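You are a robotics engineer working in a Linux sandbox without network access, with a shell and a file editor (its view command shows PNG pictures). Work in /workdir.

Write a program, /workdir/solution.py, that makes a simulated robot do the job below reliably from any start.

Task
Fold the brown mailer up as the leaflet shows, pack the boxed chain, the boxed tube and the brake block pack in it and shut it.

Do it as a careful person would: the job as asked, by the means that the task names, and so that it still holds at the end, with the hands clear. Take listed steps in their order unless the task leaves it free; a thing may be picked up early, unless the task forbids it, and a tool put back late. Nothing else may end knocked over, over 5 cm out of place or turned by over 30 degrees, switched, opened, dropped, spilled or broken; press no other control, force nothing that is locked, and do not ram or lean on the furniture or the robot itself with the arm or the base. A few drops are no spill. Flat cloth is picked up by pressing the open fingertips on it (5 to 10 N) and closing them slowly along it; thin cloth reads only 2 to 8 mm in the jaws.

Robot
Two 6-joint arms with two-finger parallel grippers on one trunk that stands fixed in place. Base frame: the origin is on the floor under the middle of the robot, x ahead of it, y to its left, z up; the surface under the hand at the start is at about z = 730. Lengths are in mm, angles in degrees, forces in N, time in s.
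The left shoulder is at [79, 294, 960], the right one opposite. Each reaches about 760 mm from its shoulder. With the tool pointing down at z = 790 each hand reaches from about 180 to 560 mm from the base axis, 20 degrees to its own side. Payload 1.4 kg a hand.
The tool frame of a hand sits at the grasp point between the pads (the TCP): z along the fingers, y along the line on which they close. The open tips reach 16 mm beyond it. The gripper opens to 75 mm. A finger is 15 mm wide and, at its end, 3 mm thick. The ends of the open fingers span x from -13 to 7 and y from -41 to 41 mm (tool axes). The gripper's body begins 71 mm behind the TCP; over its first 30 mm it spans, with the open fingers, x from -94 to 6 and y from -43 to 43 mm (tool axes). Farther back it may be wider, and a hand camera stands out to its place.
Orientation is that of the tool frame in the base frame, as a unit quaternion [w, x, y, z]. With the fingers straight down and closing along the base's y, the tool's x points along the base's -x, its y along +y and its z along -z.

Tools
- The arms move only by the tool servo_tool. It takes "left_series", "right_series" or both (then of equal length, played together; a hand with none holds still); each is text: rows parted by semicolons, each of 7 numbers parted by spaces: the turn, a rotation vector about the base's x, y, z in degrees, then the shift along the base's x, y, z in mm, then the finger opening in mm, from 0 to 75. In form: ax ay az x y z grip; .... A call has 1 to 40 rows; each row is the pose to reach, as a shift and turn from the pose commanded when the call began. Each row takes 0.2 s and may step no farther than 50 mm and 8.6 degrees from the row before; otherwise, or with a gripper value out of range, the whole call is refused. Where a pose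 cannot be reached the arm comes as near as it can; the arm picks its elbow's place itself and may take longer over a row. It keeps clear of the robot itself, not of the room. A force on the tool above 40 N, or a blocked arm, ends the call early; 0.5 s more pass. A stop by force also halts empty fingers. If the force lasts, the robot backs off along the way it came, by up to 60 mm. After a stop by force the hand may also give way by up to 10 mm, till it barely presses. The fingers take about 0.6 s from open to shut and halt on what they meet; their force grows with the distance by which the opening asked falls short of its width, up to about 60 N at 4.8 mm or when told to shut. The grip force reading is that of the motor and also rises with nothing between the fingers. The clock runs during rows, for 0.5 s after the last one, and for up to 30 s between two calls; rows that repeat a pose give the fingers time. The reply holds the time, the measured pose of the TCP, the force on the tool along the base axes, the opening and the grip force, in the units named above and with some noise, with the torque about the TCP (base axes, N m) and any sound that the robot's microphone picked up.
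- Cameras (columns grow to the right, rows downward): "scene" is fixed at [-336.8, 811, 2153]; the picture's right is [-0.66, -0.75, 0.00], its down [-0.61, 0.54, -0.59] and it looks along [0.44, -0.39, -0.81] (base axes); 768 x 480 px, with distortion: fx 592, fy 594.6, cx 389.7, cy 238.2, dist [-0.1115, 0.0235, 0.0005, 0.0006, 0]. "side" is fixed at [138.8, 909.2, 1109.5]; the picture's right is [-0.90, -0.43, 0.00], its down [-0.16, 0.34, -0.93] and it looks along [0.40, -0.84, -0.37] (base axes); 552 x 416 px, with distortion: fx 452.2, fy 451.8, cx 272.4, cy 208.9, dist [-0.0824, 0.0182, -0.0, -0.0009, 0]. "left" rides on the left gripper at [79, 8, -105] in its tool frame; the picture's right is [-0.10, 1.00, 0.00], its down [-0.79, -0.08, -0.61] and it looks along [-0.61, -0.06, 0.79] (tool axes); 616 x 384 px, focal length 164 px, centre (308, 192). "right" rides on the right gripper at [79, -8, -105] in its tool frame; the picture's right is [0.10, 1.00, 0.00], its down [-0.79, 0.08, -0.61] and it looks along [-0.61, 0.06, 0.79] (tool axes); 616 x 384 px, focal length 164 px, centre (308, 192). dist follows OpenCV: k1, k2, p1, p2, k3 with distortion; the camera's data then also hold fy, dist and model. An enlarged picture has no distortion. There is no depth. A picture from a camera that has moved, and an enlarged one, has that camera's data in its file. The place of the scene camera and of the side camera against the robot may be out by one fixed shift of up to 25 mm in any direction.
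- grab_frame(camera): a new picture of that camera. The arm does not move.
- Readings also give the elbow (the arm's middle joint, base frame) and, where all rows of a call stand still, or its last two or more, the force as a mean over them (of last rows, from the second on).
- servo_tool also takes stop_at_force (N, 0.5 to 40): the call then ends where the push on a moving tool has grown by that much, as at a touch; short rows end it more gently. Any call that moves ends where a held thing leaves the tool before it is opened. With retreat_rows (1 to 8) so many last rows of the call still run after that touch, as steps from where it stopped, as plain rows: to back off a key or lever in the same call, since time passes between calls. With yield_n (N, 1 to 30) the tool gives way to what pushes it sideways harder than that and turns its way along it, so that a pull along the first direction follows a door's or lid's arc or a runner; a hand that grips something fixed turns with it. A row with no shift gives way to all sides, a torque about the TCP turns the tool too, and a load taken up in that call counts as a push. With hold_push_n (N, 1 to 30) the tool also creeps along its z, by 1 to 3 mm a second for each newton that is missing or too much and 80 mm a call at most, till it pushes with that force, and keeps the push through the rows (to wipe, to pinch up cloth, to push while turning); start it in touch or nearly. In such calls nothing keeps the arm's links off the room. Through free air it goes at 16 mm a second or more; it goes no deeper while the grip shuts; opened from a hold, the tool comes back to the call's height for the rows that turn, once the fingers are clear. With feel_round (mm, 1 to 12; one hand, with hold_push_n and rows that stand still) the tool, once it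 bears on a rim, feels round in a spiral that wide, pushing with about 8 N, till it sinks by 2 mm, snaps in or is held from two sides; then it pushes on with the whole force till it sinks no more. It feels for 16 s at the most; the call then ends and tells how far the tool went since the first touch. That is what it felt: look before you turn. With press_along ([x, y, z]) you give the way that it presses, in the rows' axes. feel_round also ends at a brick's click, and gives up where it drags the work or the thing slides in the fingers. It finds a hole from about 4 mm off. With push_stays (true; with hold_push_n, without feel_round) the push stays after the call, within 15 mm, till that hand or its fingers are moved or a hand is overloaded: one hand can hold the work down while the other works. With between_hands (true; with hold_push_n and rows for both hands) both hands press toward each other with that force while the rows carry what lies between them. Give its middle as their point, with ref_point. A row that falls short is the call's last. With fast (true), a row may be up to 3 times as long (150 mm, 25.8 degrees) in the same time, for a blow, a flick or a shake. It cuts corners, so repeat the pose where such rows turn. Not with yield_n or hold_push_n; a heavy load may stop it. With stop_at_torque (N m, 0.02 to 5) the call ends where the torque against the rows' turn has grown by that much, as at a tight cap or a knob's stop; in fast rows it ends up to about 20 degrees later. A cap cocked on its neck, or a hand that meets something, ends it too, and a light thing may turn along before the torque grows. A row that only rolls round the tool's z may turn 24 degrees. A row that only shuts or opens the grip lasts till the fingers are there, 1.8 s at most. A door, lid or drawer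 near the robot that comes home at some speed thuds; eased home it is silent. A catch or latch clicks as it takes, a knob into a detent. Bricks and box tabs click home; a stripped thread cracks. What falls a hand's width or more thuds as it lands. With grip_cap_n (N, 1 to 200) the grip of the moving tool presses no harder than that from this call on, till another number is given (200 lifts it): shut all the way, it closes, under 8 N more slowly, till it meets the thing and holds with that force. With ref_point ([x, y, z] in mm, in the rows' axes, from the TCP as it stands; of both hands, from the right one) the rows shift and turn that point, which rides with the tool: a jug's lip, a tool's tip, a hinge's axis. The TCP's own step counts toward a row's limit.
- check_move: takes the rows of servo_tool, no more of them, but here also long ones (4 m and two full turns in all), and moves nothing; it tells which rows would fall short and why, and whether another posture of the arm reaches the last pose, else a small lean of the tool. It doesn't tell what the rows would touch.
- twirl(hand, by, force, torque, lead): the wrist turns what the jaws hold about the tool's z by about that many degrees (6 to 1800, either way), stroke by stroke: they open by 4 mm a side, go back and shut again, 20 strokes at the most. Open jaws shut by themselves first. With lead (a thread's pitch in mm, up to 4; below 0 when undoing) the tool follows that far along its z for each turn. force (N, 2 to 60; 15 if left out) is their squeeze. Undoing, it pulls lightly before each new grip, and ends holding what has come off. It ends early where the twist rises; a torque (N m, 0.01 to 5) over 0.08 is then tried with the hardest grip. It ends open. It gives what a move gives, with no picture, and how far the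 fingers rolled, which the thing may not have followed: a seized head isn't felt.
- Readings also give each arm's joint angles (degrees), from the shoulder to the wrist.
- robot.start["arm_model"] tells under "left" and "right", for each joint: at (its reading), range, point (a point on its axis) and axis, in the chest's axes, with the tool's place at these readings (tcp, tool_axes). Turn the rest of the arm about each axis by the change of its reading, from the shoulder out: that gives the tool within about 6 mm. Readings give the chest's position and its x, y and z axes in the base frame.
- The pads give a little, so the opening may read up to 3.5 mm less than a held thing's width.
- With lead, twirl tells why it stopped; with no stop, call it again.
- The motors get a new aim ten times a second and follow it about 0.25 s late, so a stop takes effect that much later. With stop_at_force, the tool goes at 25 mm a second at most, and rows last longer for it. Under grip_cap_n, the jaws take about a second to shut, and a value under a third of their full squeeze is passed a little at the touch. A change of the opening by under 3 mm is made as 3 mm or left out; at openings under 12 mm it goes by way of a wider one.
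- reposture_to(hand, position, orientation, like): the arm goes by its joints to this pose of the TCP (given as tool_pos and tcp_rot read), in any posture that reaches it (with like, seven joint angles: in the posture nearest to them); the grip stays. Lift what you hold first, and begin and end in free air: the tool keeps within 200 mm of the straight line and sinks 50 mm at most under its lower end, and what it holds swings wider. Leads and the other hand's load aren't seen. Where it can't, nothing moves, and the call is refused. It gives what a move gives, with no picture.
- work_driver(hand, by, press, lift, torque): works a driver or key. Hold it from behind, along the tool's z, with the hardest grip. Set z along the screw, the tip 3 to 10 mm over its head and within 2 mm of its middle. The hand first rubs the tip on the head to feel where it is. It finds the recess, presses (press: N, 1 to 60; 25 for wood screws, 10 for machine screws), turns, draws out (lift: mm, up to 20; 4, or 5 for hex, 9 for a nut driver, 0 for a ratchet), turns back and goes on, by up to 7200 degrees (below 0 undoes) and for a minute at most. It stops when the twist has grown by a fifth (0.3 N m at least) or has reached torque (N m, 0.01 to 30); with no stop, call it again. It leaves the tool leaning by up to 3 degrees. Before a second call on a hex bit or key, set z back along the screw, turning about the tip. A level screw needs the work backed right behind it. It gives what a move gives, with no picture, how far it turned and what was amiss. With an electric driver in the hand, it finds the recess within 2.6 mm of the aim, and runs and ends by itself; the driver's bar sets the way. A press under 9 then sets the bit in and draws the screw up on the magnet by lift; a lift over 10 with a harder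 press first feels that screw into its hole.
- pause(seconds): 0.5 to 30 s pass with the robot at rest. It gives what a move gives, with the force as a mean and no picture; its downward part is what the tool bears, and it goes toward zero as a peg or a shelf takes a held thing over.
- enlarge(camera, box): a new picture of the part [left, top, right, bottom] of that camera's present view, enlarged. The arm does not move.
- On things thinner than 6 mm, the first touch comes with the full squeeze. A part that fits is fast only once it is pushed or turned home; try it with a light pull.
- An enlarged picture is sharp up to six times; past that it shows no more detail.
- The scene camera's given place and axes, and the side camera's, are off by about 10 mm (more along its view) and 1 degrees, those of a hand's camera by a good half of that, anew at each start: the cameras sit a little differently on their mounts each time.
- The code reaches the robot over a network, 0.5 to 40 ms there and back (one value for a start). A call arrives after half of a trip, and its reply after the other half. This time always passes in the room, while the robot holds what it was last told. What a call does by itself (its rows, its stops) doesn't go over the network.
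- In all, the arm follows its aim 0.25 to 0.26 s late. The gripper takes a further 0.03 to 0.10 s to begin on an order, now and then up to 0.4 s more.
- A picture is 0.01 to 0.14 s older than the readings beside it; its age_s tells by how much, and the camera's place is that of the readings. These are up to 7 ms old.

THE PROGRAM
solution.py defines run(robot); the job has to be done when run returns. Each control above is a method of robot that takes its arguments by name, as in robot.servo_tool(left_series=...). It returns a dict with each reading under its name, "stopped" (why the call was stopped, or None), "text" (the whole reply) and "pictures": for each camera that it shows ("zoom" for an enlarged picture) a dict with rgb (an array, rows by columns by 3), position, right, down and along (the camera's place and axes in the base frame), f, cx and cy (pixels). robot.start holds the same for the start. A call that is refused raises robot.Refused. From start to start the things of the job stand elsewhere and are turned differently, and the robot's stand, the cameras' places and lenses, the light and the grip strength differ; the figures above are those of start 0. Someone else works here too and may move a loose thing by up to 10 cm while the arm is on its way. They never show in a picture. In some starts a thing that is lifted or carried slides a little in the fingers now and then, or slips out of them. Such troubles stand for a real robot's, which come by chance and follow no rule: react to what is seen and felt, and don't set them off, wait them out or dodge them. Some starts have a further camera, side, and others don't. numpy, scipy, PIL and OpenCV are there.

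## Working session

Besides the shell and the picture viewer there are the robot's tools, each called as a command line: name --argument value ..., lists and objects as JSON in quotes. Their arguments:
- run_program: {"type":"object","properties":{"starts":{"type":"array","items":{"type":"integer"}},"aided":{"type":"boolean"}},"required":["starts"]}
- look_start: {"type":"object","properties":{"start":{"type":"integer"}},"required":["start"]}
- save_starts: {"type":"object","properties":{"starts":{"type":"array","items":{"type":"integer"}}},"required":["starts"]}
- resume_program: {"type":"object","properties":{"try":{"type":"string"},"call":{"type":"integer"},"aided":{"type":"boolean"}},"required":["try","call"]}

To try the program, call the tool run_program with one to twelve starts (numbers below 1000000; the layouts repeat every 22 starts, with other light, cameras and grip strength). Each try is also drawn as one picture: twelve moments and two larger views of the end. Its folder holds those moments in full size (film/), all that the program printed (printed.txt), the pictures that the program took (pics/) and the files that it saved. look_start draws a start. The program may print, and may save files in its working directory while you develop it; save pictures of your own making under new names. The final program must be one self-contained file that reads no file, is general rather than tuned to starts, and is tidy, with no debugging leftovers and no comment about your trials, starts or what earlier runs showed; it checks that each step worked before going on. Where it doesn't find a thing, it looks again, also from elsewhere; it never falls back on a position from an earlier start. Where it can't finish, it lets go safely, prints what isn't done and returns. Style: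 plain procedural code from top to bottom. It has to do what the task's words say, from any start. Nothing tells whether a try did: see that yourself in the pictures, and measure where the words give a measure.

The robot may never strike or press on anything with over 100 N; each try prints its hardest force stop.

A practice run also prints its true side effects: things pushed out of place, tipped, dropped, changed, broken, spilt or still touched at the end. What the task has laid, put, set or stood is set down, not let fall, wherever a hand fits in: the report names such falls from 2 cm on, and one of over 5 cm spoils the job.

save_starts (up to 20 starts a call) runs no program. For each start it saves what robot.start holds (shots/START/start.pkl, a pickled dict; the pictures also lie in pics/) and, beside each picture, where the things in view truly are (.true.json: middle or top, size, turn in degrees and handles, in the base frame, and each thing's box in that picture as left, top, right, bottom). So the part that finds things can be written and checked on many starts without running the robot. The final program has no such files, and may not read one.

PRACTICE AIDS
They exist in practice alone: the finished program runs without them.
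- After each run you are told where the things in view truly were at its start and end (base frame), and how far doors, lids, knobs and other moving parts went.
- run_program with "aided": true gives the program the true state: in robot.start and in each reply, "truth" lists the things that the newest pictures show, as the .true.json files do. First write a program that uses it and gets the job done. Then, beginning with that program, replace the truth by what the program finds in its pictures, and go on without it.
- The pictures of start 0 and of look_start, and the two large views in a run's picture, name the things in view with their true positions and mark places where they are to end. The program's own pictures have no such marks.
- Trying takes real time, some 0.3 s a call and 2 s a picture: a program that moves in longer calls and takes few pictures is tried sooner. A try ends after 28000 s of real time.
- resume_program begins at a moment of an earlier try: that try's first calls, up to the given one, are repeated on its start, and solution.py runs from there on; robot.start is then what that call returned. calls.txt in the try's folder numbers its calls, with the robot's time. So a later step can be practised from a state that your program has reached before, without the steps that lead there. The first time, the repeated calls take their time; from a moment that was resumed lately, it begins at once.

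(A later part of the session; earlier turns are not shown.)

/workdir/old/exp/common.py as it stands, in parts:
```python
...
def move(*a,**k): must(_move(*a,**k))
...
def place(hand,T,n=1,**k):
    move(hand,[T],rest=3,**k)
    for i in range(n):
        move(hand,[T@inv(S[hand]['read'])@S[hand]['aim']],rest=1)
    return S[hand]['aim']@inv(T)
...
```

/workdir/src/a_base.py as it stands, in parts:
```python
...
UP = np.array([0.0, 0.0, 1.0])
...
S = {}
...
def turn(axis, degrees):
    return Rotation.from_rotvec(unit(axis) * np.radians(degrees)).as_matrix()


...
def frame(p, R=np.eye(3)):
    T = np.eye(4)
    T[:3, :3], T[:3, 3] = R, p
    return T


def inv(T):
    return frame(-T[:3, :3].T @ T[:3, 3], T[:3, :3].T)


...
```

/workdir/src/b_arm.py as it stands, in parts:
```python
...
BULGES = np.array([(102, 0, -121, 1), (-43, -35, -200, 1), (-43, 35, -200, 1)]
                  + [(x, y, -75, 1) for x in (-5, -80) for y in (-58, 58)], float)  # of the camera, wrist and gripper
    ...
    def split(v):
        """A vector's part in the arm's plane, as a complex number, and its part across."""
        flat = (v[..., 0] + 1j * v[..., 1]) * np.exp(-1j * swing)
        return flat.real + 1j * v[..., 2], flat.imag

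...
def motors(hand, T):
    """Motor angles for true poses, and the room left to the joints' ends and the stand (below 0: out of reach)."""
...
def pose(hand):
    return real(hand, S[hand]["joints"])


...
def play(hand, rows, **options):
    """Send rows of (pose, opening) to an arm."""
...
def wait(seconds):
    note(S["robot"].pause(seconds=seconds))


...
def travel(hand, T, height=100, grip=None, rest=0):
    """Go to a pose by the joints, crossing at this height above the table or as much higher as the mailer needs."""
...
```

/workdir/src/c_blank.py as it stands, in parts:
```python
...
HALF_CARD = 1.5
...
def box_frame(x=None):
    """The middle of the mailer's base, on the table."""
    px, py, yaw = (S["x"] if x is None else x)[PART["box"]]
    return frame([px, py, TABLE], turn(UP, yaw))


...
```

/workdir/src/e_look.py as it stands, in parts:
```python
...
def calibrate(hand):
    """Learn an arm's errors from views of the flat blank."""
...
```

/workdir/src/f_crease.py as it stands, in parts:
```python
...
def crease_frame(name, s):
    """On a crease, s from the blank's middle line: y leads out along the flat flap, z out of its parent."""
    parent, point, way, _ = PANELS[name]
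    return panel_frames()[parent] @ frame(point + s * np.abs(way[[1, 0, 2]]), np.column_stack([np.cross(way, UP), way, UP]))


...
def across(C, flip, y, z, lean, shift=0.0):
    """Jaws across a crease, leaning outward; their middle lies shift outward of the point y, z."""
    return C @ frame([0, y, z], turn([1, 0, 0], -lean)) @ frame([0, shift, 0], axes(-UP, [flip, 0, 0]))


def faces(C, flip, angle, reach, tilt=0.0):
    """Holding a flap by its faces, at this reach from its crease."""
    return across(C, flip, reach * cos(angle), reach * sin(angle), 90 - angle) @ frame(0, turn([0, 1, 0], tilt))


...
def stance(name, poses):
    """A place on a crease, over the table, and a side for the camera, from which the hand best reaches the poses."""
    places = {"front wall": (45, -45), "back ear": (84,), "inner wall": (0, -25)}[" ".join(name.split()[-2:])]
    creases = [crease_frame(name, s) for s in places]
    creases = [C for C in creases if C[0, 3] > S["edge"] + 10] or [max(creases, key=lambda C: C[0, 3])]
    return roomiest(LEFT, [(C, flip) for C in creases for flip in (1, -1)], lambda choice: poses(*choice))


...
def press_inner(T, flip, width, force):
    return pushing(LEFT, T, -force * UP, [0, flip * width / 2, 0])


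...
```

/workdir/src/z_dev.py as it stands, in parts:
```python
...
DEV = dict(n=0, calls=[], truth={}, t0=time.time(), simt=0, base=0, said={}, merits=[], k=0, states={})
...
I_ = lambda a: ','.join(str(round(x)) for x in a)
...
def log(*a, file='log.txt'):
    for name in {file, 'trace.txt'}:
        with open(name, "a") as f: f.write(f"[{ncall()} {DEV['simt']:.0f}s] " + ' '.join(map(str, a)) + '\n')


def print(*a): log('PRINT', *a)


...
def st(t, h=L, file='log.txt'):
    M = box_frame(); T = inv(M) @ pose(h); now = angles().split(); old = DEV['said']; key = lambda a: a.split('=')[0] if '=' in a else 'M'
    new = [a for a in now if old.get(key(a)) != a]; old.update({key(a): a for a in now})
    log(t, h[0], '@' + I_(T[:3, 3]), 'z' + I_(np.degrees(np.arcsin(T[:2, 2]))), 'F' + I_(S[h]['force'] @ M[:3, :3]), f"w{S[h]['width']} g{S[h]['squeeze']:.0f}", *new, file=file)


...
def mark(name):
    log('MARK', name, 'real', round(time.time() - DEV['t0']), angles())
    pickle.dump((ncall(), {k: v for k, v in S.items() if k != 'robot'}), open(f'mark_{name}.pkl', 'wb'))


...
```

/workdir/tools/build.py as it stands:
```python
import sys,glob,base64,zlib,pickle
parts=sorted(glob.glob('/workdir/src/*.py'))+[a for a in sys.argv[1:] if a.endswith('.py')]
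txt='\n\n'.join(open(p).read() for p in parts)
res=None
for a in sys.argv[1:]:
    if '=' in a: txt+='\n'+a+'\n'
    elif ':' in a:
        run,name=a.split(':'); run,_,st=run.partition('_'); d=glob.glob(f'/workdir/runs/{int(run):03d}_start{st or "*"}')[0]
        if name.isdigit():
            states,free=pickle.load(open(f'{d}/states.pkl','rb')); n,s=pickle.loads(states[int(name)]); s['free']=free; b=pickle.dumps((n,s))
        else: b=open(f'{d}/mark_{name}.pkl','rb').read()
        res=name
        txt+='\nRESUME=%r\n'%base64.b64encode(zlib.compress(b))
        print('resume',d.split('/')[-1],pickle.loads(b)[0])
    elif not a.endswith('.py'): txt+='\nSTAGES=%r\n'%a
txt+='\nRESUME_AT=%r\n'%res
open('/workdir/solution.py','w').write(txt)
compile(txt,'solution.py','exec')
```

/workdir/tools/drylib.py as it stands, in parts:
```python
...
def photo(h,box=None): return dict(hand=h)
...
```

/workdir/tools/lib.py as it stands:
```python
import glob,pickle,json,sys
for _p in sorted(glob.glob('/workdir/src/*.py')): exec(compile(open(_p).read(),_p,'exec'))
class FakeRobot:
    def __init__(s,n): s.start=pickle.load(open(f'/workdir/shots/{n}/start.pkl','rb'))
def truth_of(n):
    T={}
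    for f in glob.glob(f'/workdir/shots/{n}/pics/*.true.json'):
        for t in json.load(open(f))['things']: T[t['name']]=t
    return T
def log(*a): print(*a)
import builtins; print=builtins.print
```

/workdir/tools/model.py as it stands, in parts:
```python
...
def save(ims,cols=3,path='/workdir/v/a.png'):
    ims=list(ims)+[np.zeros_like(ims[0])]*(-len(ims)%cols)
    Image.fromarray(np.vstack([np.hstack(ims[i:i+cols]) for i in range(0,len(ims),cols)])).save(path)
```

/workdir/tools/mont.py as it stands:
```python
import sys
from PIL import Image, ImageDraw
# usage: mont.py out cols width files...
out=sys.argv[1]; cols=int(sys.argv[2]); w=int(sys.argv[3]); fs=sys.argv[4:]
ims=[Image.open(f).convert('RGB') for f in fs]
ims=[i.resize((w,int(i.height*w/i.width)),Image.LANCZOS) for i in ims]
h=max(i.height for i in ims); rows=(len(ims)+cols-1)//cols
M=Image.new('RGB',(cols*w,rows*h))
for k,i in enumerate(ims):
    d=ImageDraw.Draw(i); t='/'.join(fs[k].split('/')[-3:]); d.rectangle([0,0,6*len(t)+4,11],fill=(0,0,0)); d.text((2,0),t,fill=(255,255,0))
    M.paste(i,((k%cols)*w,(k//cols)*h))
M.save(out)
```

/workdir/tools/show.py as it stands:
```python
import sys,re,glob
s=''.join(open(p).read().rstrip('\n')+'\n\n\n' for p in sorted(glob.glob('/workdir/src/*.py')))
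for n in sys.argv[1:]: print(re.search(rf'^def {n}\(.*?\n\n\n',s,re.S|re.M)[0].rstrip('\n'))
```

```bash
cd /workdir; for s in 1 3; do echo "== $s"; grep -v "fit calibrate.* ok" runs/080_start$s/log.txt | sed 's/ fit//; s/ l ok//'| cut -c1-170; done; for s in 8 18; do echo "== $s"; grep -v "fit .* ok" runs/080_start$s/log.txt | cut -c1-190; done
```

```text
== 1
[4 4s] survey 21/70:-0.42 55/77:0.22 err7,0,1
[44 69s] MARK survey real 91 M434,298,-98 
[44 69s] edge 315.0 [ 0.1 -0.3  1.2 -2.3 -0.1 -1.   5.7  2.1 -0.6 -0.3  0.3 -0.  -0.4  0.9  4.3] [-1.3  1.1 -0.7  1.  -1.9  1.7 -2.9 -2.6  4.1  0.1 -0.5  0.6  0.3 -1.  -0
[46 71s] look 99/123:0.32 err4,2,0
[56 98s] look 84/105:0.31 err3,1,0 FW=12 !FW12/1
[56 98s] look 99/123:0.32 err3,1,0 FW=-1
[66 127s] look 82/102:0.31 err2,2,0 FW=11 !FW11/2
[66 127s] look 96/120:0.31 err2,2,0 FW=-0
[76 155s] look 81/105:0.28 err1,2,0 FW=12
[76 155s] look 94/122:0.29 err1,2,0 FW=5
[86 184s] look 81/103:0.30 err1,2,0 FW=17
[86 184s] look 99/125:0.31 err1,2,0 FW=21
[90 194s] STOPPED grab>keep stopped in row 6 (left hand): the held thing left the tool; the commanded pose is now the measured one
[100 218s] look 76/96:0.30 err1,2,0 FW=70
[100 218s] look 109/135:0.32 err1,2,0 FW=67
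[112 236s] look 86/112:0.24 err0,0,0 FW=69
[120 265s] look 65/88:0.19 err-2,1,0 FW=88 !FW88/67
[120 265s] look 82/108:0.18 err-2,2,0 FW=69
[128 296s] look 70/93:0.25 err-2,1,0 FW=88 !FW88/69
[128 296s] look 83/112:0.09 84/113:0.16 err-2,2,0 FW=71
[140 330s] look 80/110:0.24 err-2,2,0 LFE=89
[140 330s] look 83/116:0.23 err-2,2,0
[152 364s] look 83/109:0.27 err-1,1,0 RFE=89
[152 364s] look 89/117:0.28 err-1,1,0
[152 364s] MARK crease_front real 587 M381,299,-87 BW=-0 FW=69 LFE=91 RFE=91
[164 394s] look 82/106:0.28 err-1,2,1 LBE=24 LOW=34 LLW=7
[164 394s] look 94/119:0.30 err-1,2,1
[176 424s] look 83/104:0.30 err-1,1,0 RBE=24 ROW=34 RLW=10
[176 424s] look 95/121:0.30 err-1,1,0 RLW=8
[186 453s] look 91/112:0.32 err0,0,0 LBE=36
[186 453s] look 99/122:0.32 err0,0,0 LBE=33
[199 489s] look 83/107:0.28 err-1,2,0 LBE=70
[199 489s] look 94/120:0.30 err-1,2,0 LBE=68
[207 520s] look 86/111:0.29 err-1,1,0 LBE=92
[207 520s] look 89/115:0.29 err-1,1,0 LBE=93
[217 549s] look 82/105:0.29 err-1,3,0 RBE=36
[217 549s] look 89/113:0.30 err-1,3,0 RBE=33
[225 567s] look 83/107:0.28 err-1,4,0 RBE=45
[225 567s] look 90/116:0.29 err-1,4,0 RBE=39
[238 603s] look 87/110:0.30 err-2,2,0 RBE=70
[238 603s] look 92/116:0.31 err-2,2,0 RBE=68
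[246 635s] look 89/112:0.31 err-1,2,0 RBE=92
[246 635s] look 92/116:0.31 err-1,2,0
[259 668s] look 79/106:0.14 79/106:0.14 err-3,2,0 LOW=48 LWT=12 LIW=14 !LWT12/4
[259 668s] look 98/127:0.20 err-3,2,0 LOW=46 LWT=8 LIW=7
[259 668s] PRINT right outer wall: the left hand does not reach [392.  85. 831.]
[264 675s] look 93/113:0.33 err-3,2,0
[264 675s] look 107/130:0.34 err-3,2,0
[264 675s] PRINT right outer wall: the left hand does not reach [392.  84. 829.]
[269 682s] look 95/113:0.34 err-3,3,0
[269 682s] look 109/130:0.35 err-3,3,0
[269 682s] MARK crease_sides real 1116 M409,293,-87 BW=-0 FW=69 LBE=92 LFE=90 LIW=9 LOW=47 LWT=4 RBE=92 RFE=90 ROW=30 RWT=1
[269 682s] real time 1116
== 3
[5 6s] survey 27/107:-0.25 86/114:0.27 err1,6,1
[45 74s] MARK survey real 96 M404,-5,-103 
[45 74s] edge 270.0 [ 0.4  0.3  0.8  1.2 -0.5 -1.4 -2.  -4.6  1.9 -0.7 -0.6  0.5  3.8 -1.4  1.7] [-1.1  0.2  0.8  2.1  0.4 -2.4  3.   0.5 -3.9  0.2  0.2 -0.4 -3.7  1.5  0
[47 78s] look 92/115:0.31 err-9,-5,-1
[57 105s] look 81/101:0.31 err-9,-4,-1 FW=12 !FW12/0
[57 105s] look 94/115:0.33 err-9,-4,-1 FW=-5
[67 134s] look 79/100:0.29 err-9,-5,-1 FW=7 !FW7/0
[67 134s] look 91/114:0.31 err-9,-5,-1 FW=-5 !FW-5/0
[77 163s] look 80/99:0.31 err-10,-4,-1 FW=7
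[77 163s] look 91/113:0.32 err-10,-4,-1 FW=2
[87 192s] look 82/105:0.29 err-10,-4,0 FW=14 !FW14/20
[87 192s] look 95/119:0.31 err-10,-4,0 FW=17
[91 201s] STOPPED grab>keep stopped in row 6 (left hand): the held thing left the tool; the commanded pose is now the measured one
[101 225s] look 73/94:0.28 err-11,-5,-1 FW=67
[101 225s] look 105/135:0.29 err-11,-4,-1 FW=61
[113 246s] look 102/130:0.30 err-11,-1,-1
[121 275s] look 71/95:0.23 err-14,-1,0 FW=88 !FW88/62
[121 275s] look 106/130:0.33 err-14,-1,0 FW=61
[129 305s] look 72/95:0.22 err-17,-1,0 FW=88 !FW88/62
[129 305s] look 105/130:0.32 err-17,-1,0 FW=61
[129 305s] FAIL globals()[name](); mark(name) | need(work_fold("front wall", 75, lambda attempt: overfold("front wall", 150), 2) or fold("front wall") > 66, | "the front 
[129 305s] real time 480
== 8
[45 73s] MARK survey real 97 M297,132,-70 
[45 73s] edge 170.0 [-1.3  0.4  0.2  0.6 -0.4 -4.2 -9.2 -1.3  4.1  0.3  0.1 -0.1 -0.8 -1.6  1.7] [ 0.6  0.3 -0.3 -0.7 -0.   1.6  2.4  2.1  8.5 -0.2 -0.3  0.5  0.9  1.7  1. ]
[95 188s] STOPPED grab>keep stopped in row 5 (left hand): the held thing left the tool; the commanded pose is now the measured one
[169 378s] MARK crease_front real 627 M362,297,-89 BW=-0 FW=68 LFE=90 RFE=91
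[173 385s] PRINT left outer wall: the left hand does not reach [289. 392. 836.]
[182 399s] PRINT left outer wall: the left hand does not reach [291. 391. 836.]
[191 413s] PRINT left outer wall: the left hand does not reach [293. 391. 836.]
[196 419s] FAIL globals()[name](); mark(name) | need(work_fold(side + " outer wall", 18, lambda attempt: tip_over(side, 65)), f"the {side} side does not come up") | raise RuntimeError(what) 
[196 419s] real time 677
== 18
[45 72s] MARK survey real 101 M405,272,28 
[45 72s] edge 175.0 [ 1.  -0.1  0.4  0.2 -0.3 -0.6  4.1  3.2 -8.1 -0.1 -0.1  0.1 -0.8 -1.1  0.6] [-1.1  0.   1.3  2.9  0.7 -1.   5.6  2.6  6.3 -0.5  0.4 -0.1  0.8  1.1 -0.5]
[81 174s] STOPPED grab>keep stopped in row 5 (left hand): the held thing left the tool; the commanded pose is now the measured one
[82 175s] STOPPED grab>keep stopped in row 2 (left hand): the held thing left the tool; the commanded pose is now the measured one
[120 285s] fit look l FAILED 95/128:-0.03 94/128:-0.03 err-6,-4,0 FW=69
[146 359s] MARK crease_front real 593 M364,309,-88 BW=-0 FW=68 LFE=90 RFE=91
[150 367s] PRINT left outer wall: the left hand does not reach [297. 391. 836.]
[159 381s] PRINT left outer wall: the left hand does not reach [298. 391. 836.]
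[168 395s] PRINT left outer wall: the left hand does not reach [298. 390. 836.]
[173 402s] FAIL globals()[name](); mark(name) | need(work_fold(side + " outer wall", 18, lambda attempt: tip_over(side, 65)), f"the {side} side does not come up") | raise RuntimeError(what) 
[173 402s] real time 643
```

```bash
cd /workdir && for s in 1 3 8 18; do echo "== $s"; grep "pinch" runs/080_start$s/trace.txt | grep -v "travel\|fit" | awk 'NR%6!=1 && NR%6!=0' | sed 's/raise_flap>//; s/pinch//; s/ l @/ /' | cut -c1-90 | head -16; done
```

```text
== 1
[49 76s] >place 45,-89,3 z0,3 F0,2,-3 w75.1 g0
[50 78s]  46,-96,-2 z0,2 F-1,-2,24 w75.1 g0
[51 83s]  46,-94,-2 z0,2 F0,0,24 w70.9 g11
[52 85s]  47,-82,16 z0,-29 F2,1,30 w60.7 g0 M437,297,-98
[58 104s] >place 47,-86,3 z0,4 F1,0,2 w74.5 g0
[59 104s] >place 44,-86,3 z0,4 F0,3,-2 w74.5 g0
[60 106s]  45,-95,-2 z0,2 F-1,1,24 w74.7 g0
[61 112s]  46,-94,-2 z0,2 F-1,2,22 w71.8 g12 M437,297,-98
[64 124s]  47,-88,47 z1,-11 F0,5,-1 w74.7 g0
[68 132s] >place 45,-84,3 z0,3 F0,0,2 w74.7 g0 M441,296,-97
[69 133s] >place 46,-88,4 z0,3 F0,3,-3 w74.7 g0
[70 134s]  45,-98,-4 z0,1 F1,1,26 w74.9 g1
[73 151s] >wait 48,-81,16 z1,-30 F2,-3,32 w59.4 g0
[74 153s]  46,-88,47 z0,-11 F0,4,-2 w75.1 g0
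[78 161s] >place 45,-88,4 z0,3 F0,-2,2 w75.1 g0
[79 162s] >place 46,-86,4 z0,3 F-2,-3,2 w75.1 g0
== 3
[50 83s] >place -46,-86,4 z0,3 F-3,-5,3 w75.0 g0
[51 85s]  -45,-94,-2 z1,1 F2,7,28 w74.3 g0
[52 90s]  -45,-95,-2 z1,1 F0,5,27 w69.1 g6 M403,-5,-103
[53 92s]  -44,-83,15 z0,-30 F-1,-4,26 w61.9 g0 M404,-6,-103
[59 111s] >place -45,-87,5 z0,4 F-1,-1,2 w75.0 g0
[60 112s] >place -45,-86,5 z0,4 F-2,-3,3 w75.0 g0
[61 113s]  -45,-94,-3 z1,1 F-1,5,27 w74.1 g0
[62 119s]  -45,-96,-3 z1,1 F1,3,28 w67.8 g10 M404,-6,-103
[65 131s]  -46,-89,48 z0,-11 F3,5,-1 w75.0 g0
[69 139s] >place -45,-85,6 z0,4 F0,0,2 w75.0 g0
[70 140s] >place -45,-87,5 z0,4 F-1,-1,2 w75.0 g0
[71 142s]  -45,-96,-3 z1,1 F0,8,28 w74.1 g0
[74 158s] >wait -44,-83,14 z0,-30 F-1,-6,28 w58.4 g0
[75 160s]  -45,-86,47 z0,-11 F1,5,-3 w75.0 g0
[79 168s] >place -46,-87,6 z0,4 F-2,-3,3 w75.0 g0
[80 169s] >place -45,-86,5 z0,4 F0,0,3 w75.0 g0
== 8
[64 102s] >place 44,-85,5 z0,4 F1,-1,0 w74.9 g0
[65 103s]  42,-91,0 z0,1 F-2,5,30 w74.2 g0
[66 109s]  43,-93,0 z0,1 F-2,3,30 w68.0 g12 M340,130,-69
[67 110s]  44,-81,17 z0,-30 F-2,-4,27 w62.4 g4 M342,130,-69 FW=34
[73 129s] >place 45,-85,7 z0,4 F-4,0,2 w74.9 g0
[74 130s] >place 45,-85,4 z0,4 F1,0,4 w74.9 g0
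[75 131s]  43,-90,0 z0,1 F3,9,30 w74.2 g0
[76 137s]  43,-91,-1 z0,1 F3,5,30 w70.6 g11 M341,130,-69
[79 149s]  44,-86,47 z0,-11 F5,3,-2 w74.9 g0 M343,132,-69 FW=26
[83 156s] >place 44,-81,6 z0,4 F-1,0,3 w74.9 g0
[84 157s] >place 44,-81,5 z0,4 F-3,-1,3 w74.9 g0
[85 159s]  41,-87,-2 z0,1 F0,7,31 w74.2 g0
[88 175s] >wait 44,-75,14 z-1,-29 F-2,-2,33 w57.1 g0 FW=68
[89 177s]  44,-86,48 z0,-11 F5,3,-3 w74.9 g0 M342,132,-69 FW=38
== 18
[50 81s] >place 46,-87,4 z0,4 F-6,5,2 w74.9 g0
[51 83s]  44,-88,-2 z-1,2 F3,4,26 w74.2 g0
[52 88s]  45,-89,-2 z0,2 F4,-1,26 w66.0 g14 M406,270,28
[53 90s]  44,-78,14 z0,-28 F1,-2,29 w64.0 g7 FW=35
[59 109s] >place 44,-85,8 z0,3 F-5,5,2 w74.9 g0
[60 110s] >place 44,-85,4 z0,3 F-7,6,3 w74.9 g0
[61 112s]  44,-87,-2 z-1,2 F-3,8,28 w74.2 g0
[62 117s]  44,-88,-2 z-1,2 F-2,4,28 w70.3 g7 M406,269,28
[65 129s]  48,-87,49 z1,-11 F-7,4,2 w74.9 g0 M404,271,28 FW=27
[69 140s] >place 43,-82,6 z0,3 F2,0,1 w74.9 g0
[70 141s] >place 47,-84,3 z0,3 F-7,5,2 w74.9 g0
[71 143s]  45,-85,-2 z-1,2 F1,6,31 w74.6 g0
[74 159s] >wait 43,-71,8 z0,-27 F1,-2,30 w56.8 g0
[75 160s]  48,-87,50 z1,-12 F-6,3,2 w74.6 g0 M403,270,28 FW=37
```

```bash
cd /workdir && sed -n '/^def pinch/,/^def grab/p' old/ctx6/e_crease.py; grep "overfold" runs/080_start1/trace.txt | head -6 | cut -c1-120;  grep "push_out" runs/080_start8/trace.txt | cut -c1-120
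```

```text
def pinch(hand, name, s, flip, roll, force, hold):
    C, angle, length = crease_frame(name, s), fold(name), flap_length(name)
    edge = length * cos(angle) + HALF_CARD * sin(angle)
    T = across(C, flip, -min(71.5 - edge, 18), 1.0, 3.5, 37.5)
    travel(hand, frame((25 + length * sin(angle)) * UP) @ T, 100, 75)
    place(hand, [frame(4 * UP) @ T])
    move(hand, [T, frame(-1.5 * UP) @ T] + [press_inner(hand, T, flip, 75, k * force) for k in (0.4, 1)], speed=90, rest=1)
    move(hand, [], rest=1, grip=0, grip_cap_n=10); st('shut',hand)
    width = S[hand]["width"]
    gap = width - edge
    if gap > 2:
        rows = []
        for k in np.linspace(0, 1, int(roll / 6) + 1)[1:]:
            less = max(gap - 3, 0) * k
            T = across(C, flip, -gap + (gap - 4) * k, 1.0, 3.5 - roll * k, (width - less) / 2)
            rows.append((press_inner(hand, T, flip, width - less, force), width - 3.2 - 3.1 * int(less / 3.1 + 0.3)))
        must(play({hand: rows}, grip_cap_n=200)); st('rolled',hand)
        wait(hold); st('held',hand)
    T = pose(hand)
    move(hand, [frame(4 * UP) @ T @ frame([0, -flip * 4, 0]), frame(30 * UP) @ T @ frame([0, -flip * 6, 0])], grip=75,
         grip_cap_n=200)


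def grab(hand, name, s, flip, lean):
[113 238s] overfold>travel l @42,-59,77 z-1,-4 F0,-1,3 w75.1 g0
[114 240s] overfold>place l @44,-45,9 z0,-3 F0,-4,2 w75.1 g0 M371,298,-89
[115 241s] overfold>place l @45,-42,9 z0,-3 F-1,-4,3 w75.1 g0 M374,298,-89
[116 248s] crease_front>overfold l @46,-28,10 z0,-23 F0,-6,17 w35.5 g3 M376,298,-88 FW=115
[117 260s] overfold>wait l @46,-28,10 z0,-23 F-1,-6,17 w35.5 g3 M377,298,-88
[118 263s] crease_front>overfold l @45,-51,79 z0,-10 F1,4,-1 w75.1 g0 M379,298,-88 FW=67
[48 78s] push_out>travel l @-4,0,35 z2,7 F0,-1,2 w39.9 g0
[49 80s] push_out>place l @-2,0,7 z3,8 F-3,-1,3 w39.9 g0
[50 80s] push_out>place l @-1,0,6 z3,7 F-4,-2,3 w39.9 g0
[51 83s] crease_front>push_out l @5,22,3 z2,6 F-4,-7,16 w39.9 g0 M313,132,-69
[52 84s] crease_front>push_out l @7,25,41 z3,6 F1,-1,-2 w39.9 g0 M316,132,-69
[55 88s] push_out>travel l @-2,-2,35 z2,7 F1,0,3 w39.9 g0
[56 90s] push_out>place l @-1,0,7 z3,8 F0,-1,4 w39.9 g0
[57 91s] push_out>place l @-1,0,6 z3,7 F-1,-1,2 w39.9 g0
[58 94s] crease_front>push_out l @10,27,3 z2,7 F-5,-8,11 w39.9 g0 M340,131,-69
[59 95s] crease_front>push_out l @12,29,39 z3,7 F1,0,-3 w39.9 g0 M341,130,-69
```

```bash
cd /workdir && cat >> tools/lib.py <<'E'
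def load(spec):
    run,name=spec.split(':'); run,_,s=run.partition('_'); d=glob.glob(f'/workdir/runs/{int(run):03d}_start{s or "*"}')[0]; S.clear()
    if name.isdigit():
        states,free=pickle.load(open(f'{d}/states.pkl','rb')); S.update(pickle.loads(states[int(name)])[1]); S['free']=free
    else: S.update(pickle.load(open(f'{d}/mark_{name}.pkl','rb'))[1])
    return d
E
cat > /tmp/t3.py <<'E'
exec(open('/workdir/tools/drylib.py').read())
for r in ('80_8','80_18','80_1'):
    load(r+':crease_front'); print(S['x'][30:33], [ (f,s,max([a for a in range(90,140,2) if motors(L,faces(crease_frame('front wall',s),f,a,40))[1]>5]+[0])) for f in (1,-1) for s in (45,-45)])
    for s in (-1,1):
        C, pivot = crease_frame("front wall", 0), box_frame() @ frame([s * 98.3, 0, HALF_CARD])
        for flip in (1,-1):
          for t in (20,30):
            upright = inv(pivot) @ faces(C, flip, 90, 36, -t * s * flip)
            q,rm=motors(L,[faces(C, flip, 72, 36, -t * s * flip)@frame([0,0,-45])]+[pivot @ frame(0, turn([0, s, 0], a)) @ upright for a in (0,45,55,65)]); print('  ',s,flip,t,I_(rm),I_(q[-1]),end='')
        print()
E
python3 /tmp/t3.py; cat exp/e15.py | head -30
```

```text
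[350.9 305.1 -87.9] [(1, 45, 132), (1, -45, 134), (-1, 45, 134), (-1, -45, 132)]
   -1 1 20 13,27,10,-3,-15 -38,25,113,73,56,-133   -1 1 30 21,32,18,6,-6 -33,17,119,64,62,-124   -1 -1 20 4,18,37,28,18 -46,41,103,70,61,39   -1 -1 30 -6,9,36,34,25 -44,33,109,63,66,45
   1 1 20 3,22,37,27,17 46,42,102,71,120,-30   1 1 30 3,18,36,34,24 44,33,108,64,115,-36   1 -1 20 12,27,0,-12,-24 38,25,112,73,124,142   1 -1 30 20,31,9,-3,-15 33,17,118,65,119,133
[357.4 302.6 -89.1] [(1, 45, 132), (1, -45, 134), (-1, 45, 134), (-1, -45, 132)]
   -1 1 20 13,28,6,-7,-19 -40,26,111,74,56,-137   -1 1 30 21,33,15,2,-10 -35,18,117,65,62,-128   -1 -1 20 4,22,36,27,16 -48,42,101,72,61,35   -1 -1 30 -2,13,37,33,24 -45,34,108,64,66,41
   1 1 20 4,23,36,27,16 44,43,101,72,120,-34   1 1 30 0,15,37,33,24 42,34,107,64,115,-40   1 -1 20 13,28,4,-8,-20 36,26,111,74,124,138   1 -1 30 21,33,13,1,-11 32,18,117,65,119,129
[379.9 299.7 -87.5] [(1, 45, 126), (1, -45, 128), (-1, 45, 128), (-1, -45, 128)]
   -1 1 20 20,36,11,-1,-14 -35,27,109,74,54,-132   -1 1 30 28,41,19,8,-4 -31,20,114,65,60,-122   -1 -1 20 10,19,35,26,16 -44,43,99,72,58,40   -1 -1 30 -3,11,40,32,23 -41,35,105,65,64,46
   1 1 20 8,28,32,22,11 42,48,92,77,120,-34   1 1 30 8,20,37,29,19 40,39,98,69,115,-41   1 -1 20 15,32,3,-8,-20 35,31,103,78,124,138   1 -1 30 23,37,11,0,-11 31,24,109,69,119,129
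def rechain(robot):
    for h in HANDS:
        chain=S[h]['chain']; tip, points, directions = forward(chain, SQUARE)
        chain["knots"] = [*points[:4], vec(*points[5, :2], points[4, 2])]
        chain["wrist"] = apply(inv(tip), chain["knots"][4]); chain["sense"] = np.sign(directions.sum(1))
def main(robot):
    resume(robot); rechain(robot); note(robot.start); S[L]['sent']=S[L]['joints']; S[L]['grip']=30; DEV['base']=85
    name='front wall'; expect('box',[411.3,268.9,-61.7],1); expect(name,50,1)
    C=crease_frame(name,45); f=best_flip(C); r=38
    G=lambda t:hand_in(C,r*cs(t),r*sn(t),90-t,f); th=fold(name)
    tq=lambda:log(DEV['last']['left_torque']@C[:3,:3]*1000)
    place(L,[G(th+3)@frame([0,0,-50]),G(th+3)],grip=36,speed=100); move(L,[],grip=0,rest=1); st('grab')
    for z in (30,60):
        move(L,[frame(z*UP)@G(60)],rest=2); st('lifted'); side('lifted',(0,70,40),170)
    move(L,[frame(60*UP)@G(95)],rest=2); st('lifted'); side('lifted',(0,70,40),170)
    move(L,[G(95),G(105),G(120)],rest=1); st('folded')
    note(robot.pause(seconds=30)); st('waited')
    move(L,[G(105),G(90)]); move(L,[],grip=75,rest=1); move(L,[aim(L)@frame([0,0,-40])],speed=30); st('free')
    expect(name,true_fold(name),6); view(name='v')
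    name='left back ear'; C=crease_frame(name,84); f=best_flip(C); th=fold(name); lean=38
    E=55*vec(cs(th),sn(th))+2.5*vec(sn(th),-cs(th)); d=22; A=E-d*vec(sn(lean),cs(lean))
    sy=np.sign(hand_in(C,0,0,0,f)[:3,1]@C[:3,1]); H=lambda p,w:hand_in(C,*p,lean,f)@frame([0,-sy*w/2,0])
    r=55-d; G=lambda t,w=3:on_flap(C,f,t,r,90-t,w)
    travel(L,H(A+[8,0]+45*vec(sn(lean),cs(lean)),36),100,36); place(L,[H(A+[8,0],36),H(A,36)],speed=100); st('under')
    must(play({L:[(between(H(A,w),G(90-lean,w),k),w) for w,k in ((28,0),(20,0),(14,.2),(9,.6))]+[(G(90-lean),0)]*3})); st('grab')
    move(L,[G(t) for t in np.linspace(52,90,6)],speed=100,rest=1); st('folded'); side('ear',(0,70,40),170)
    B=panel_frames()['base']; K=lambda a:B@hinge('back wall',a)@inv(B)@G(90)
    log([round(motors(L,K(a))[1]) for a in range(0,91,10)])
    for a in (15,30,45,60):
        if motors(L,K(a))[1]<1: break
```

```bash
cd /workdir && cat > /tmp/t3.py <<'E'
exec(open('/workdir/tools/drylib.py').read())
load('80_8:crease_front'); C=crease_frame("front wall", 0); s=-1; flip=-1
for a in (69,72,77):
    T=faces(C, flip, a, 36, -20 * s * flip); print(motors(L,T), (T@BULGES.T)[:3].round())
E
python3 /tmp/t3.py; python3 tools/show.py roomiest | head -3; grep -c "def roomiest" src/*.py | grep -v :0
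```

```text
(array([  7.9,  -3.1, 165.2,  -1.3, 113.2, 102.6]), np.float64(-3.1726799743723575)) [[256. 240. 175. 308. 200. 296. 188.]
 [164. 273. 271. 283. 279. 353. 349.]
 [839. 967. 942. 853. 812. 877. 836.]]
(array([  7.4,  -1.6, 161.7,   3.5, 112.7, 102.1]), np.float64(0.32488828198449937)) [[262. 253. 186. 314. 204. 304. 194.]
 [164. 273. 271. 283. 279. 353. 349.]
 [841. 969. 948. 852. 816. 877. 841.]]
(array([  6.7,   1.6, 155.8,  10.9, 111.9, 101.5]), np.float64(6.206649992336764)) [[271. 273. 205. 325. 212. 317. 204.]
 [165. 274. 272. 283. 279. 353. 349.]
 [843. 972. 956. 850. 824. 875. 849.]]
def roomiest(hand, choices, poses):
    """The choice whose poses stay in reach the longest, and leave the joints the most room."""
    def room(path):
src/b_arm.py:1
```

```bash
cd /workdir && sed -n '/^def sp/,/^def roll/p' exp/common.py && cat >> src/z_dev.py <<'E'


def handsnap(hand, name, box=(231, 125, 385, 221)):
    Image.fromarray(photo(hand, list(box))['rgb'][::-1, ::-1]).save(f"s{DEV['n']:02d}_{name}.png"); DEV['n'] += 1
E
cat > exp/f1.py <<'E'
def x():
    name='front wall'
    C, flip = stance(name, lambda *at: [across(*at, -10, 1, lean, 37.5) for lean in (4, -10, -20, -30)])
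    A=lambda lean: across(C, flip, -10, 1.0, lean, 37.5)
    T=A(3.5)
    travel(L, frame(25 * UP) @ T, 100, 75); place(L, [frame(5 * UP) @ T]); handsnap(L,'above')
    move(L, [T, frame(-6 * UP) @ T], speed=40, rest=2); st('touch'); handsnap(L,'touch')
    dz=frame((pose(L) - A(2))[2, 3] * UP); log(dz[2,3])
    move(L,[press_inner(dz@T,flip,75,24)],speed=90,rest=1); st('press'); handsnap(L,'press')
    for lean in (3.5,2,0.5,-1):
        w=S[L]['width']
        move(L,[press_inner(dz@across(C, flip, -10, 1.0, lean, w/2),flip,w,24)],rest=1,grip=0,grip_cap_n=10); st(f'lean{lean}')
        if lean!=2: handsnap(L,f'l{lean}')
E
python3 tools/build.py exp/f1.py x 80_3:47
```

```text
def sp(outer,wt,iw,reach):
    way=outer+wt+iw
    return vec(98.3,1.5)+61*vec(cs(outer),sn(outer))+6.7*vec(cs(outer+wt),sn(outer+wt))+reach*vec(cs(way),sn(way))+1.5*vec(sn(way),-cs(way))
def roll(h,s,v,t):
resume 080_start3 47
```

resume_program --try "080_start3" --call 47 --aided true

```text
start 3: the program ran to its end; ended at 95 s after 15 calls; force stops 0; side effects: spares mailer is still touched; spares mailer front is still touched; picture: runs/081_start3/film.png
truly, at the start (base frame, mm): brown mailer middle [404.0, -5.0, 731.0], turned -103.0 degrees; boxed chain middle [444.0, -348.0, 749.0], turned 108.0 degrees; brown mailer inside top [408.0, -6.0, 733.0], turned -103.0 degrees; boxed tube middle [366.0, -371.0, 755.0], turned 105.0 degrees; brake block pack middle [517.0, -326.0, 748.0], turned 107.0 degrees; brown mailer front wall middle [317.0, 15.0, 731.0], turned to 0.0 degrees (shut 90.0, open 0.0); brown mailer right front ear middle [290.0, -103.0, 731.0], turned to -0.0 degrees (shut 90.0, open 0.0); bicycle spares board middle [443.0, -348.0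, 734.0], turned 107.0 degrees; brown mailer right inner wall middle [359.0, -196.0, 731.0], turned to 0.0 degrees (shut 90.0, open 0.0); brown mailer left front ear middle [346.0, 133.0, 731.0], turned to -0.0 degrees (shut 90.0, open 0.0); brown mailer right outer wall middle [374.0, -131.0, 731.0], turned to -0.0 degrees (shut 90.0, open 0.0); brown mailer right wall top middle [366.0, -164.0, 731.0], turned to 0.0 degrees (shut 90.0, open 0.0); brown mailer left outer wall middle [434.0, 120.0, 731.0], turned to -0.0 degrees (shut 90.0, open 0.0); brown mailer back wall middle [491.0, -26.0, 731.0], turned to -0.0 degrees (shut 90.0, open 0.0); brown mailer left wall top middle [441.0, 153.0, 731.0], turned to 0.0 degrees (shut 90.0, open 0.0); brown mailer right back ear middle [462.0, -144.0, 731.0], turned to 0.0 degrees (shut 90.0, open 0.0)
truly, at the end (base frame, mm): brown mailer middle [403.0, -5.0, 731.0], turned -103.0 degrees; boxed chain middle [444.0, -348.0, 749.0], turned 108.0 degrees; brown mailer inside top [407.0, -6.0, 733.0], turned -103.0 degrees; boxed tube middle [366.0, -371.0, 755.0], turned 105.0 degrees; brake block pack middle [517.0, -326.0, 748.0], turned 107.0 degrees; brown mailer front wall middle [316.0, 15.0, 734.0], turned to 5.0 degrees (shut 90.0, open 0.0); brown mailer left front ear middle [345.0, 133.0, 734.0], turned to 0.0 degrees (shut 90.0, open 0.0); brown mailer left outer wall middle [433.0, 120.0, 732.0], turned to 0.0 degrees (shut 90.0, open 0.0); brown mailer left wall top middle [441.0, 153.0, 732.0], turned to -0.0 degrees (shut 90.0, open 0.0); brown mailer right front ear middle [290.0, -103.0, 734.0], turned to 0.0 degrees (shut 90.0, open 0.0); brown mailer left inner wall middle [448.0, 186.0, 732.0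], turned to -0.0 degrees (shut 90.0, open 0.0); brown mailer back wall middle [491.0, -26.0, 732.0], turned to -0.0 degrees (shut 90.0, open 0.0); brown mailer left back ear middle [517.0, 92.0, 732.0], turned to 0.0 degrees (shut 90.0, open 0.0); brown mailer right outer wall middle [374.0, -131.0, 732.0], turned to 0.0 degrees (shut 90.0, open 0.0); brown mailer right wall top middle [366.0, -164.0, 732.0], turned to -0.0 degrees (shut 90.0, open 0.0); brown mailer right back ear middle [461.0, -143.0, 732.0], turned to 0.0 degrees (shut 90.0, open 0.0)
truly, parts that move: brown mailer front wall turns from 90 (shut) to 0 (open) degrees: 0 at the start, 0 to 5 on the way, 5 at the end; brown mailer right front ear turns from 90 (shut) to 0 (open) degrees: -0 at the start, -0 to -0 on the way, 0 at the end; brown mailer right inner wall turns from 90 (shut) to 0 (open) degrees: 0 at the start, 0 to 0 on the way, 0 at the end; brown mailer left front ear turns from 90 (shut) to 0 (open) degrees: -0 at the start, -0 to -0 on the way, 0 at the end; brown mailer right outer wall turns from 90 (shut) to 0 (open) degrees: -0 at the start, -0 to -0 on the way, 0 at the end; brown mailer right wall top turns from 90 (shut) to 0 (open) degrees: 0 at the start, 0 to 0 on the way, -0 at the end; brown mailer left outer wall turns from 90 (shut) to 0 (open) degrees: -0 at the start, -0 to -0 on the way, 0 at the end; brown mailer back wall turns from 90 (shut) to 0 (open) degrees: -0 at the start, -0 to -0 on the way, -0 at the end
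```

```bash
cd /workdir && cat > tools/g.sh <<'E'
#!/bin/bash
# g.sh RUN[_start] [-a]: log without good fits; montage of snaps
r=${1%%_*}; s=${1#*_}; [ "$s" = "$1" ] && s='*'
for d in /workdir/runs/$(printf %03d $r)_start$s; do echo "== ${d##*/}"
if [ "$2" = -a ]; then grep -v "fit calibrate.* ok" $d/log.txt; else grep -v "fit .* ok\|left the tool\|\] edge" $d/log.txt; fi | sed 's/ fit//; s/globals()\[name\](); mark(name) | //; s/; the commanded pose is now the measured one//' | cut -c1-${W:-170}
ls $d/s[0-9][0-9]_*.png >/dev/null 2>&1 && python3 /workdir/tools/mont.py /workdir/v/a.png ${C:-3} ${P:-450} $d/s[0-9][0-9]_*.png; done; true
E
chmod +x tools/g.sh; tools/g.sh 81
```

```text
== 081_start3
[52 84s] touch l @-46,-87,1 z0,4 F3,2,18 w74.8 g0
[53 84s] 0.2879914845066196
[54 86s] press l @-44,-93,-2 z1,1 F2,8,25 w74.3 g0
[56 92s] lean3.5 l @-45,-95,-2 z1,1 F1,2,26 w67.4 g11
[58 93s] lean2 l @-47,-93,-1 z0,0 F2,-1,26 w67.2 g11
[59 94s] lean0.5 l @-46,-93,0 z0,-2 F3,-1,23 w67.2 g10
[61 95s] lean-1 l @-46,-92,1 z0,-3 F1,-3,26 w67.2 g10
[62 95s] MARK x real 92 M403,-5,-103 FW=5
[62 95s] real time 92
```

View /workdir/v/a.png

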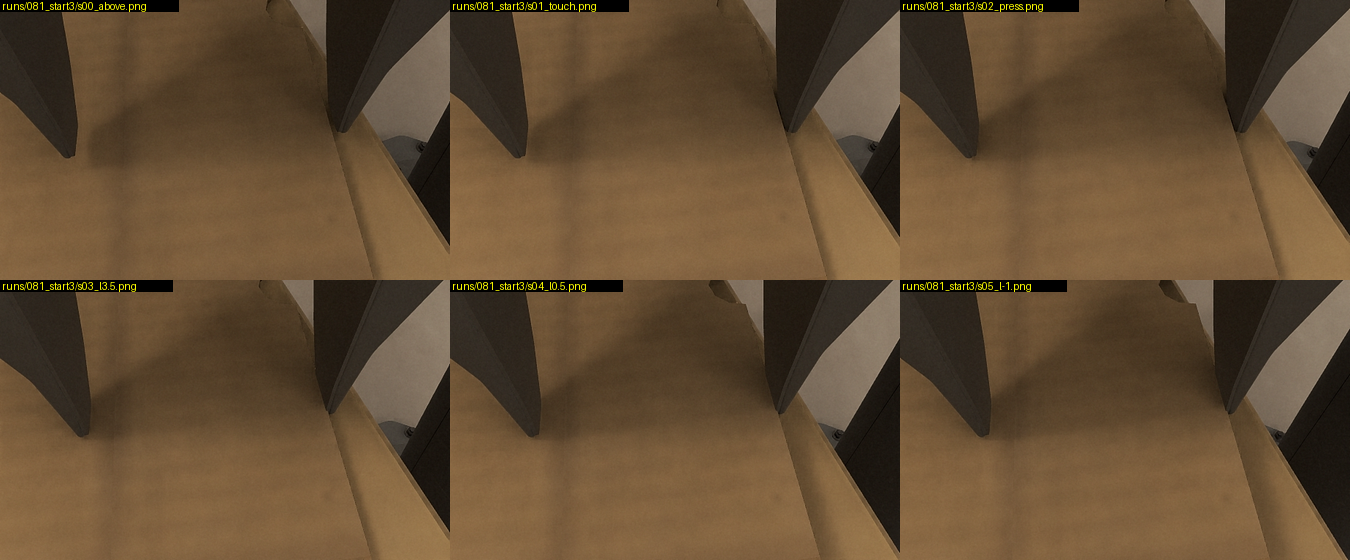

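```bash
cd /workdir && cat > exp/f1.py <<'E'
def x():
    name='front wall'
    C, flip = stance(name, lambda *at: [across(*at, -10, 1, lean, 37.5) for lean in (4, -10, -20, -30)])
    a=3.5
    for b in (-8,-19,-30,-40):
        w=S[L]['width']
        play(L,[(press_inner(across(C, flip, -10, 1.0, lean, w/2),flip,w,24),0) for lean in np.linspace(a,b,4)[1:]],grip_cap_n=12); st(f'lean{b}'); a=b
        if b!=-40: handsnap(L,f'l{b}')
    wait(4); st('held')
E
python3 tools/build.py exp/f1.py x 81:56
```

```text
resume 081_start3 56
```

resume_program --try "081_start3" --call 56 --aided true

```text
start 3: the program ran to its end; ended at 96 s after 6 calls; force stops 0; side effects: spares mailer is still touched; spares mailer front is still touched; picture: runs/082_start3/film.png
truly, at the start (base frame, mm): brown mailer middle [404.0, -5.0, 731.0], turned -103.0 degrees; boxed chain middle [444.0, -348.0, 749.0], turned 108.0 degrees; brown mailer inside top [408.0, -6.0, 733.0], turned -103.0 degrees; boxed tube middle [366.0, -371.0, 755.0], turned 105.0 degrees; brake block pack middle [517.0, -326.0, 748.0], turned 107.0 degrees; brown mailer front wall middle [317.0, 15.0, 731.0], turned to 0.0 degrees (shut 90.0, open 0.0); brown mailer right front ear middle [290.0, -103.0, 731.0], turned to -0.0 degrees (shut 90.0, open 0.0); bicycle spares board middle [443.0, -348.0, 734.0], turned 107.0 degrees; brown mailer right inner wall middle [359.0, -196.0, 731.0], turned to 0.0 degrees (shut 90.0, open 0.0); brown mailer left front ear middle [346.0, 133.0, 731.0], turned to -0.0 degrees (shut 90.0, open 0.0); brown mailer right outer wall middle [374.0, -131.0, 731.0], turned to -0.0 degrees (shut 90.0, open 0.0); brown mailer right wall top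 middle [366.0, -164.0, 731.0], turned to 0.0 degrees (shut 90.0, open 0.0); brown mailer left outer wall middle [434.0, 120.0, 731.0], turned to -0.0 degrees (shut 90.0, open 0.0); brown mailer back wall middle [491.0, -26.0, 731.0], turned to -0.0 degrees (shut 90.0, open 0.0); brown mailer left wall top middle [441.0, 153.0, 731.0], turned to 0.0 degrees (shut 90.0, open 0.0); brown mailer right back ear middle [462.0, -144.0, 731.0], turned to 0.0 degrees (shut 90.0, open 0.0)
truly, at the end (base frame, mm): brown mailer middle [403.0, -5.0, 731.0], turned -103.0 degrees; boxed chain middle [444.0, -348.0, 749.0], turned 108.0 degrees; brown mailer inside top [407.0, -6.0, 733.0], turned -103.0 degrees; boxed tube middle [366.0, -371.0, 755.0], turned 105.0 degrees; brake block pack middle [517.0, -326.0, 748.0], turned 107.0 degrees; brown mailer front wall middle [322.0, 14.0, 750.0], turned to 37.0 degrees (shut 90.0, open 0.0); brown mailer left front ear middle [351.0, 132.0, 749.0], turned to 0.0 degrees (shut 90.0, open 0.0); brown mailer left outer wall middle [433.0, 120.0, 732.0], turned to 0.0 degrees (shut 90.0, open 0.0); brown mailer left wall top middle [441.0, 153.0, 732.0], turned to -0.0 degrees (shut 90.0, open 0.0); brown mailer left inner wall middle [448.0, 186.0, 732.0], turned to -0.0 degrees (shut 90.0, open 0.0); brown mailer right front ear middle [295.0, -104.0, 749.0], turned to 0.0 degrees (shut 90.0, open 0.0); brown mailer back wall middle [491.0, -26.0, 732.0], turned to -0.0 degrees (shut 90.0, open 0.0); brown mailer left back ear middle [517.0, 92.0, 732.0], turned to 0.0 degrees (shut 90.0, open 0.0); brown mailer right outer wall middle [374.0, -131.0, 732.0], turned to 0.0 degrees (shut 90.0, open 0.0); brown mailer right wall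 top middle [366.0, -164.0, 732.0], turned to -0.0 degrees (shut 90.0, open 0.0); brown mailer right back ear middle [461.0, -143.0, 732.0], turned to 0.0 degrees (shut 90.0, open 0.0)
truly, parts that move: brown mailer front wall turns from 90 (shut) to 0 (open) degrees: 0 at the start, 0 to 37 on the way, 37 at the end; brown mailer right front ear turns from 90 (shut) to 0 (open) degrees: -0 at the start, -0 to -0 on the way, 0 at the end; brown mailer right inner wall turns from 90 (shut) to 0 (open) degrees: 0 at the start, 0 to 0 on the way, 0 at the end; brown mailer left front ear turns from 90 (shut) to 0 (open) degrees: -0 at the start, -0 to -0 on the way, 0 at the end; brown mailer right outer wall turns from 90 (shut) to 0 (open) degrees: -0 at the start, -0 to -0 on the way, 0 at the end; brown mailer right wall top turns from 90 (shut) to 0 (open) degrees: 0 at the start, 0 to 0 on the way, -0 at the end; brown mailer left outer wall turns from 90 (shut) to 0 (open) degrees: -0 at the start, -0 to -0 on the way, 0 at the end; brown mailer back wall turns from 90 (shut) to 0 (open) degrees: -0 at the start, -0 to -0 on the way, -0 at the end
```

```bash
cd /workdir && tools/g.sh 82
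```

```text
== 082_start3
[57 93s] lean-8 l @-45,-90,6 z0,-9 F0,-4,23 w67.0 g8
[59 95s] lean-19 l @-45,-86,12 z0,-20 F-1,-3,23 w65.9 g11
[61 96s] lean-30 l @-45,-82,16 z0,-31 F2,1,23 w64.7 g8
[62 96s] FAIL play(L,[(press_inner(across(C, flip, -10, 1.0, lean, w/2),flip,w,24),0) for lean in np.linspace(a,b,4)[1:]],grip_cap_n=12); st(f'lean{b}'); a=b | raise Runt
[62 96s] real time 29
```

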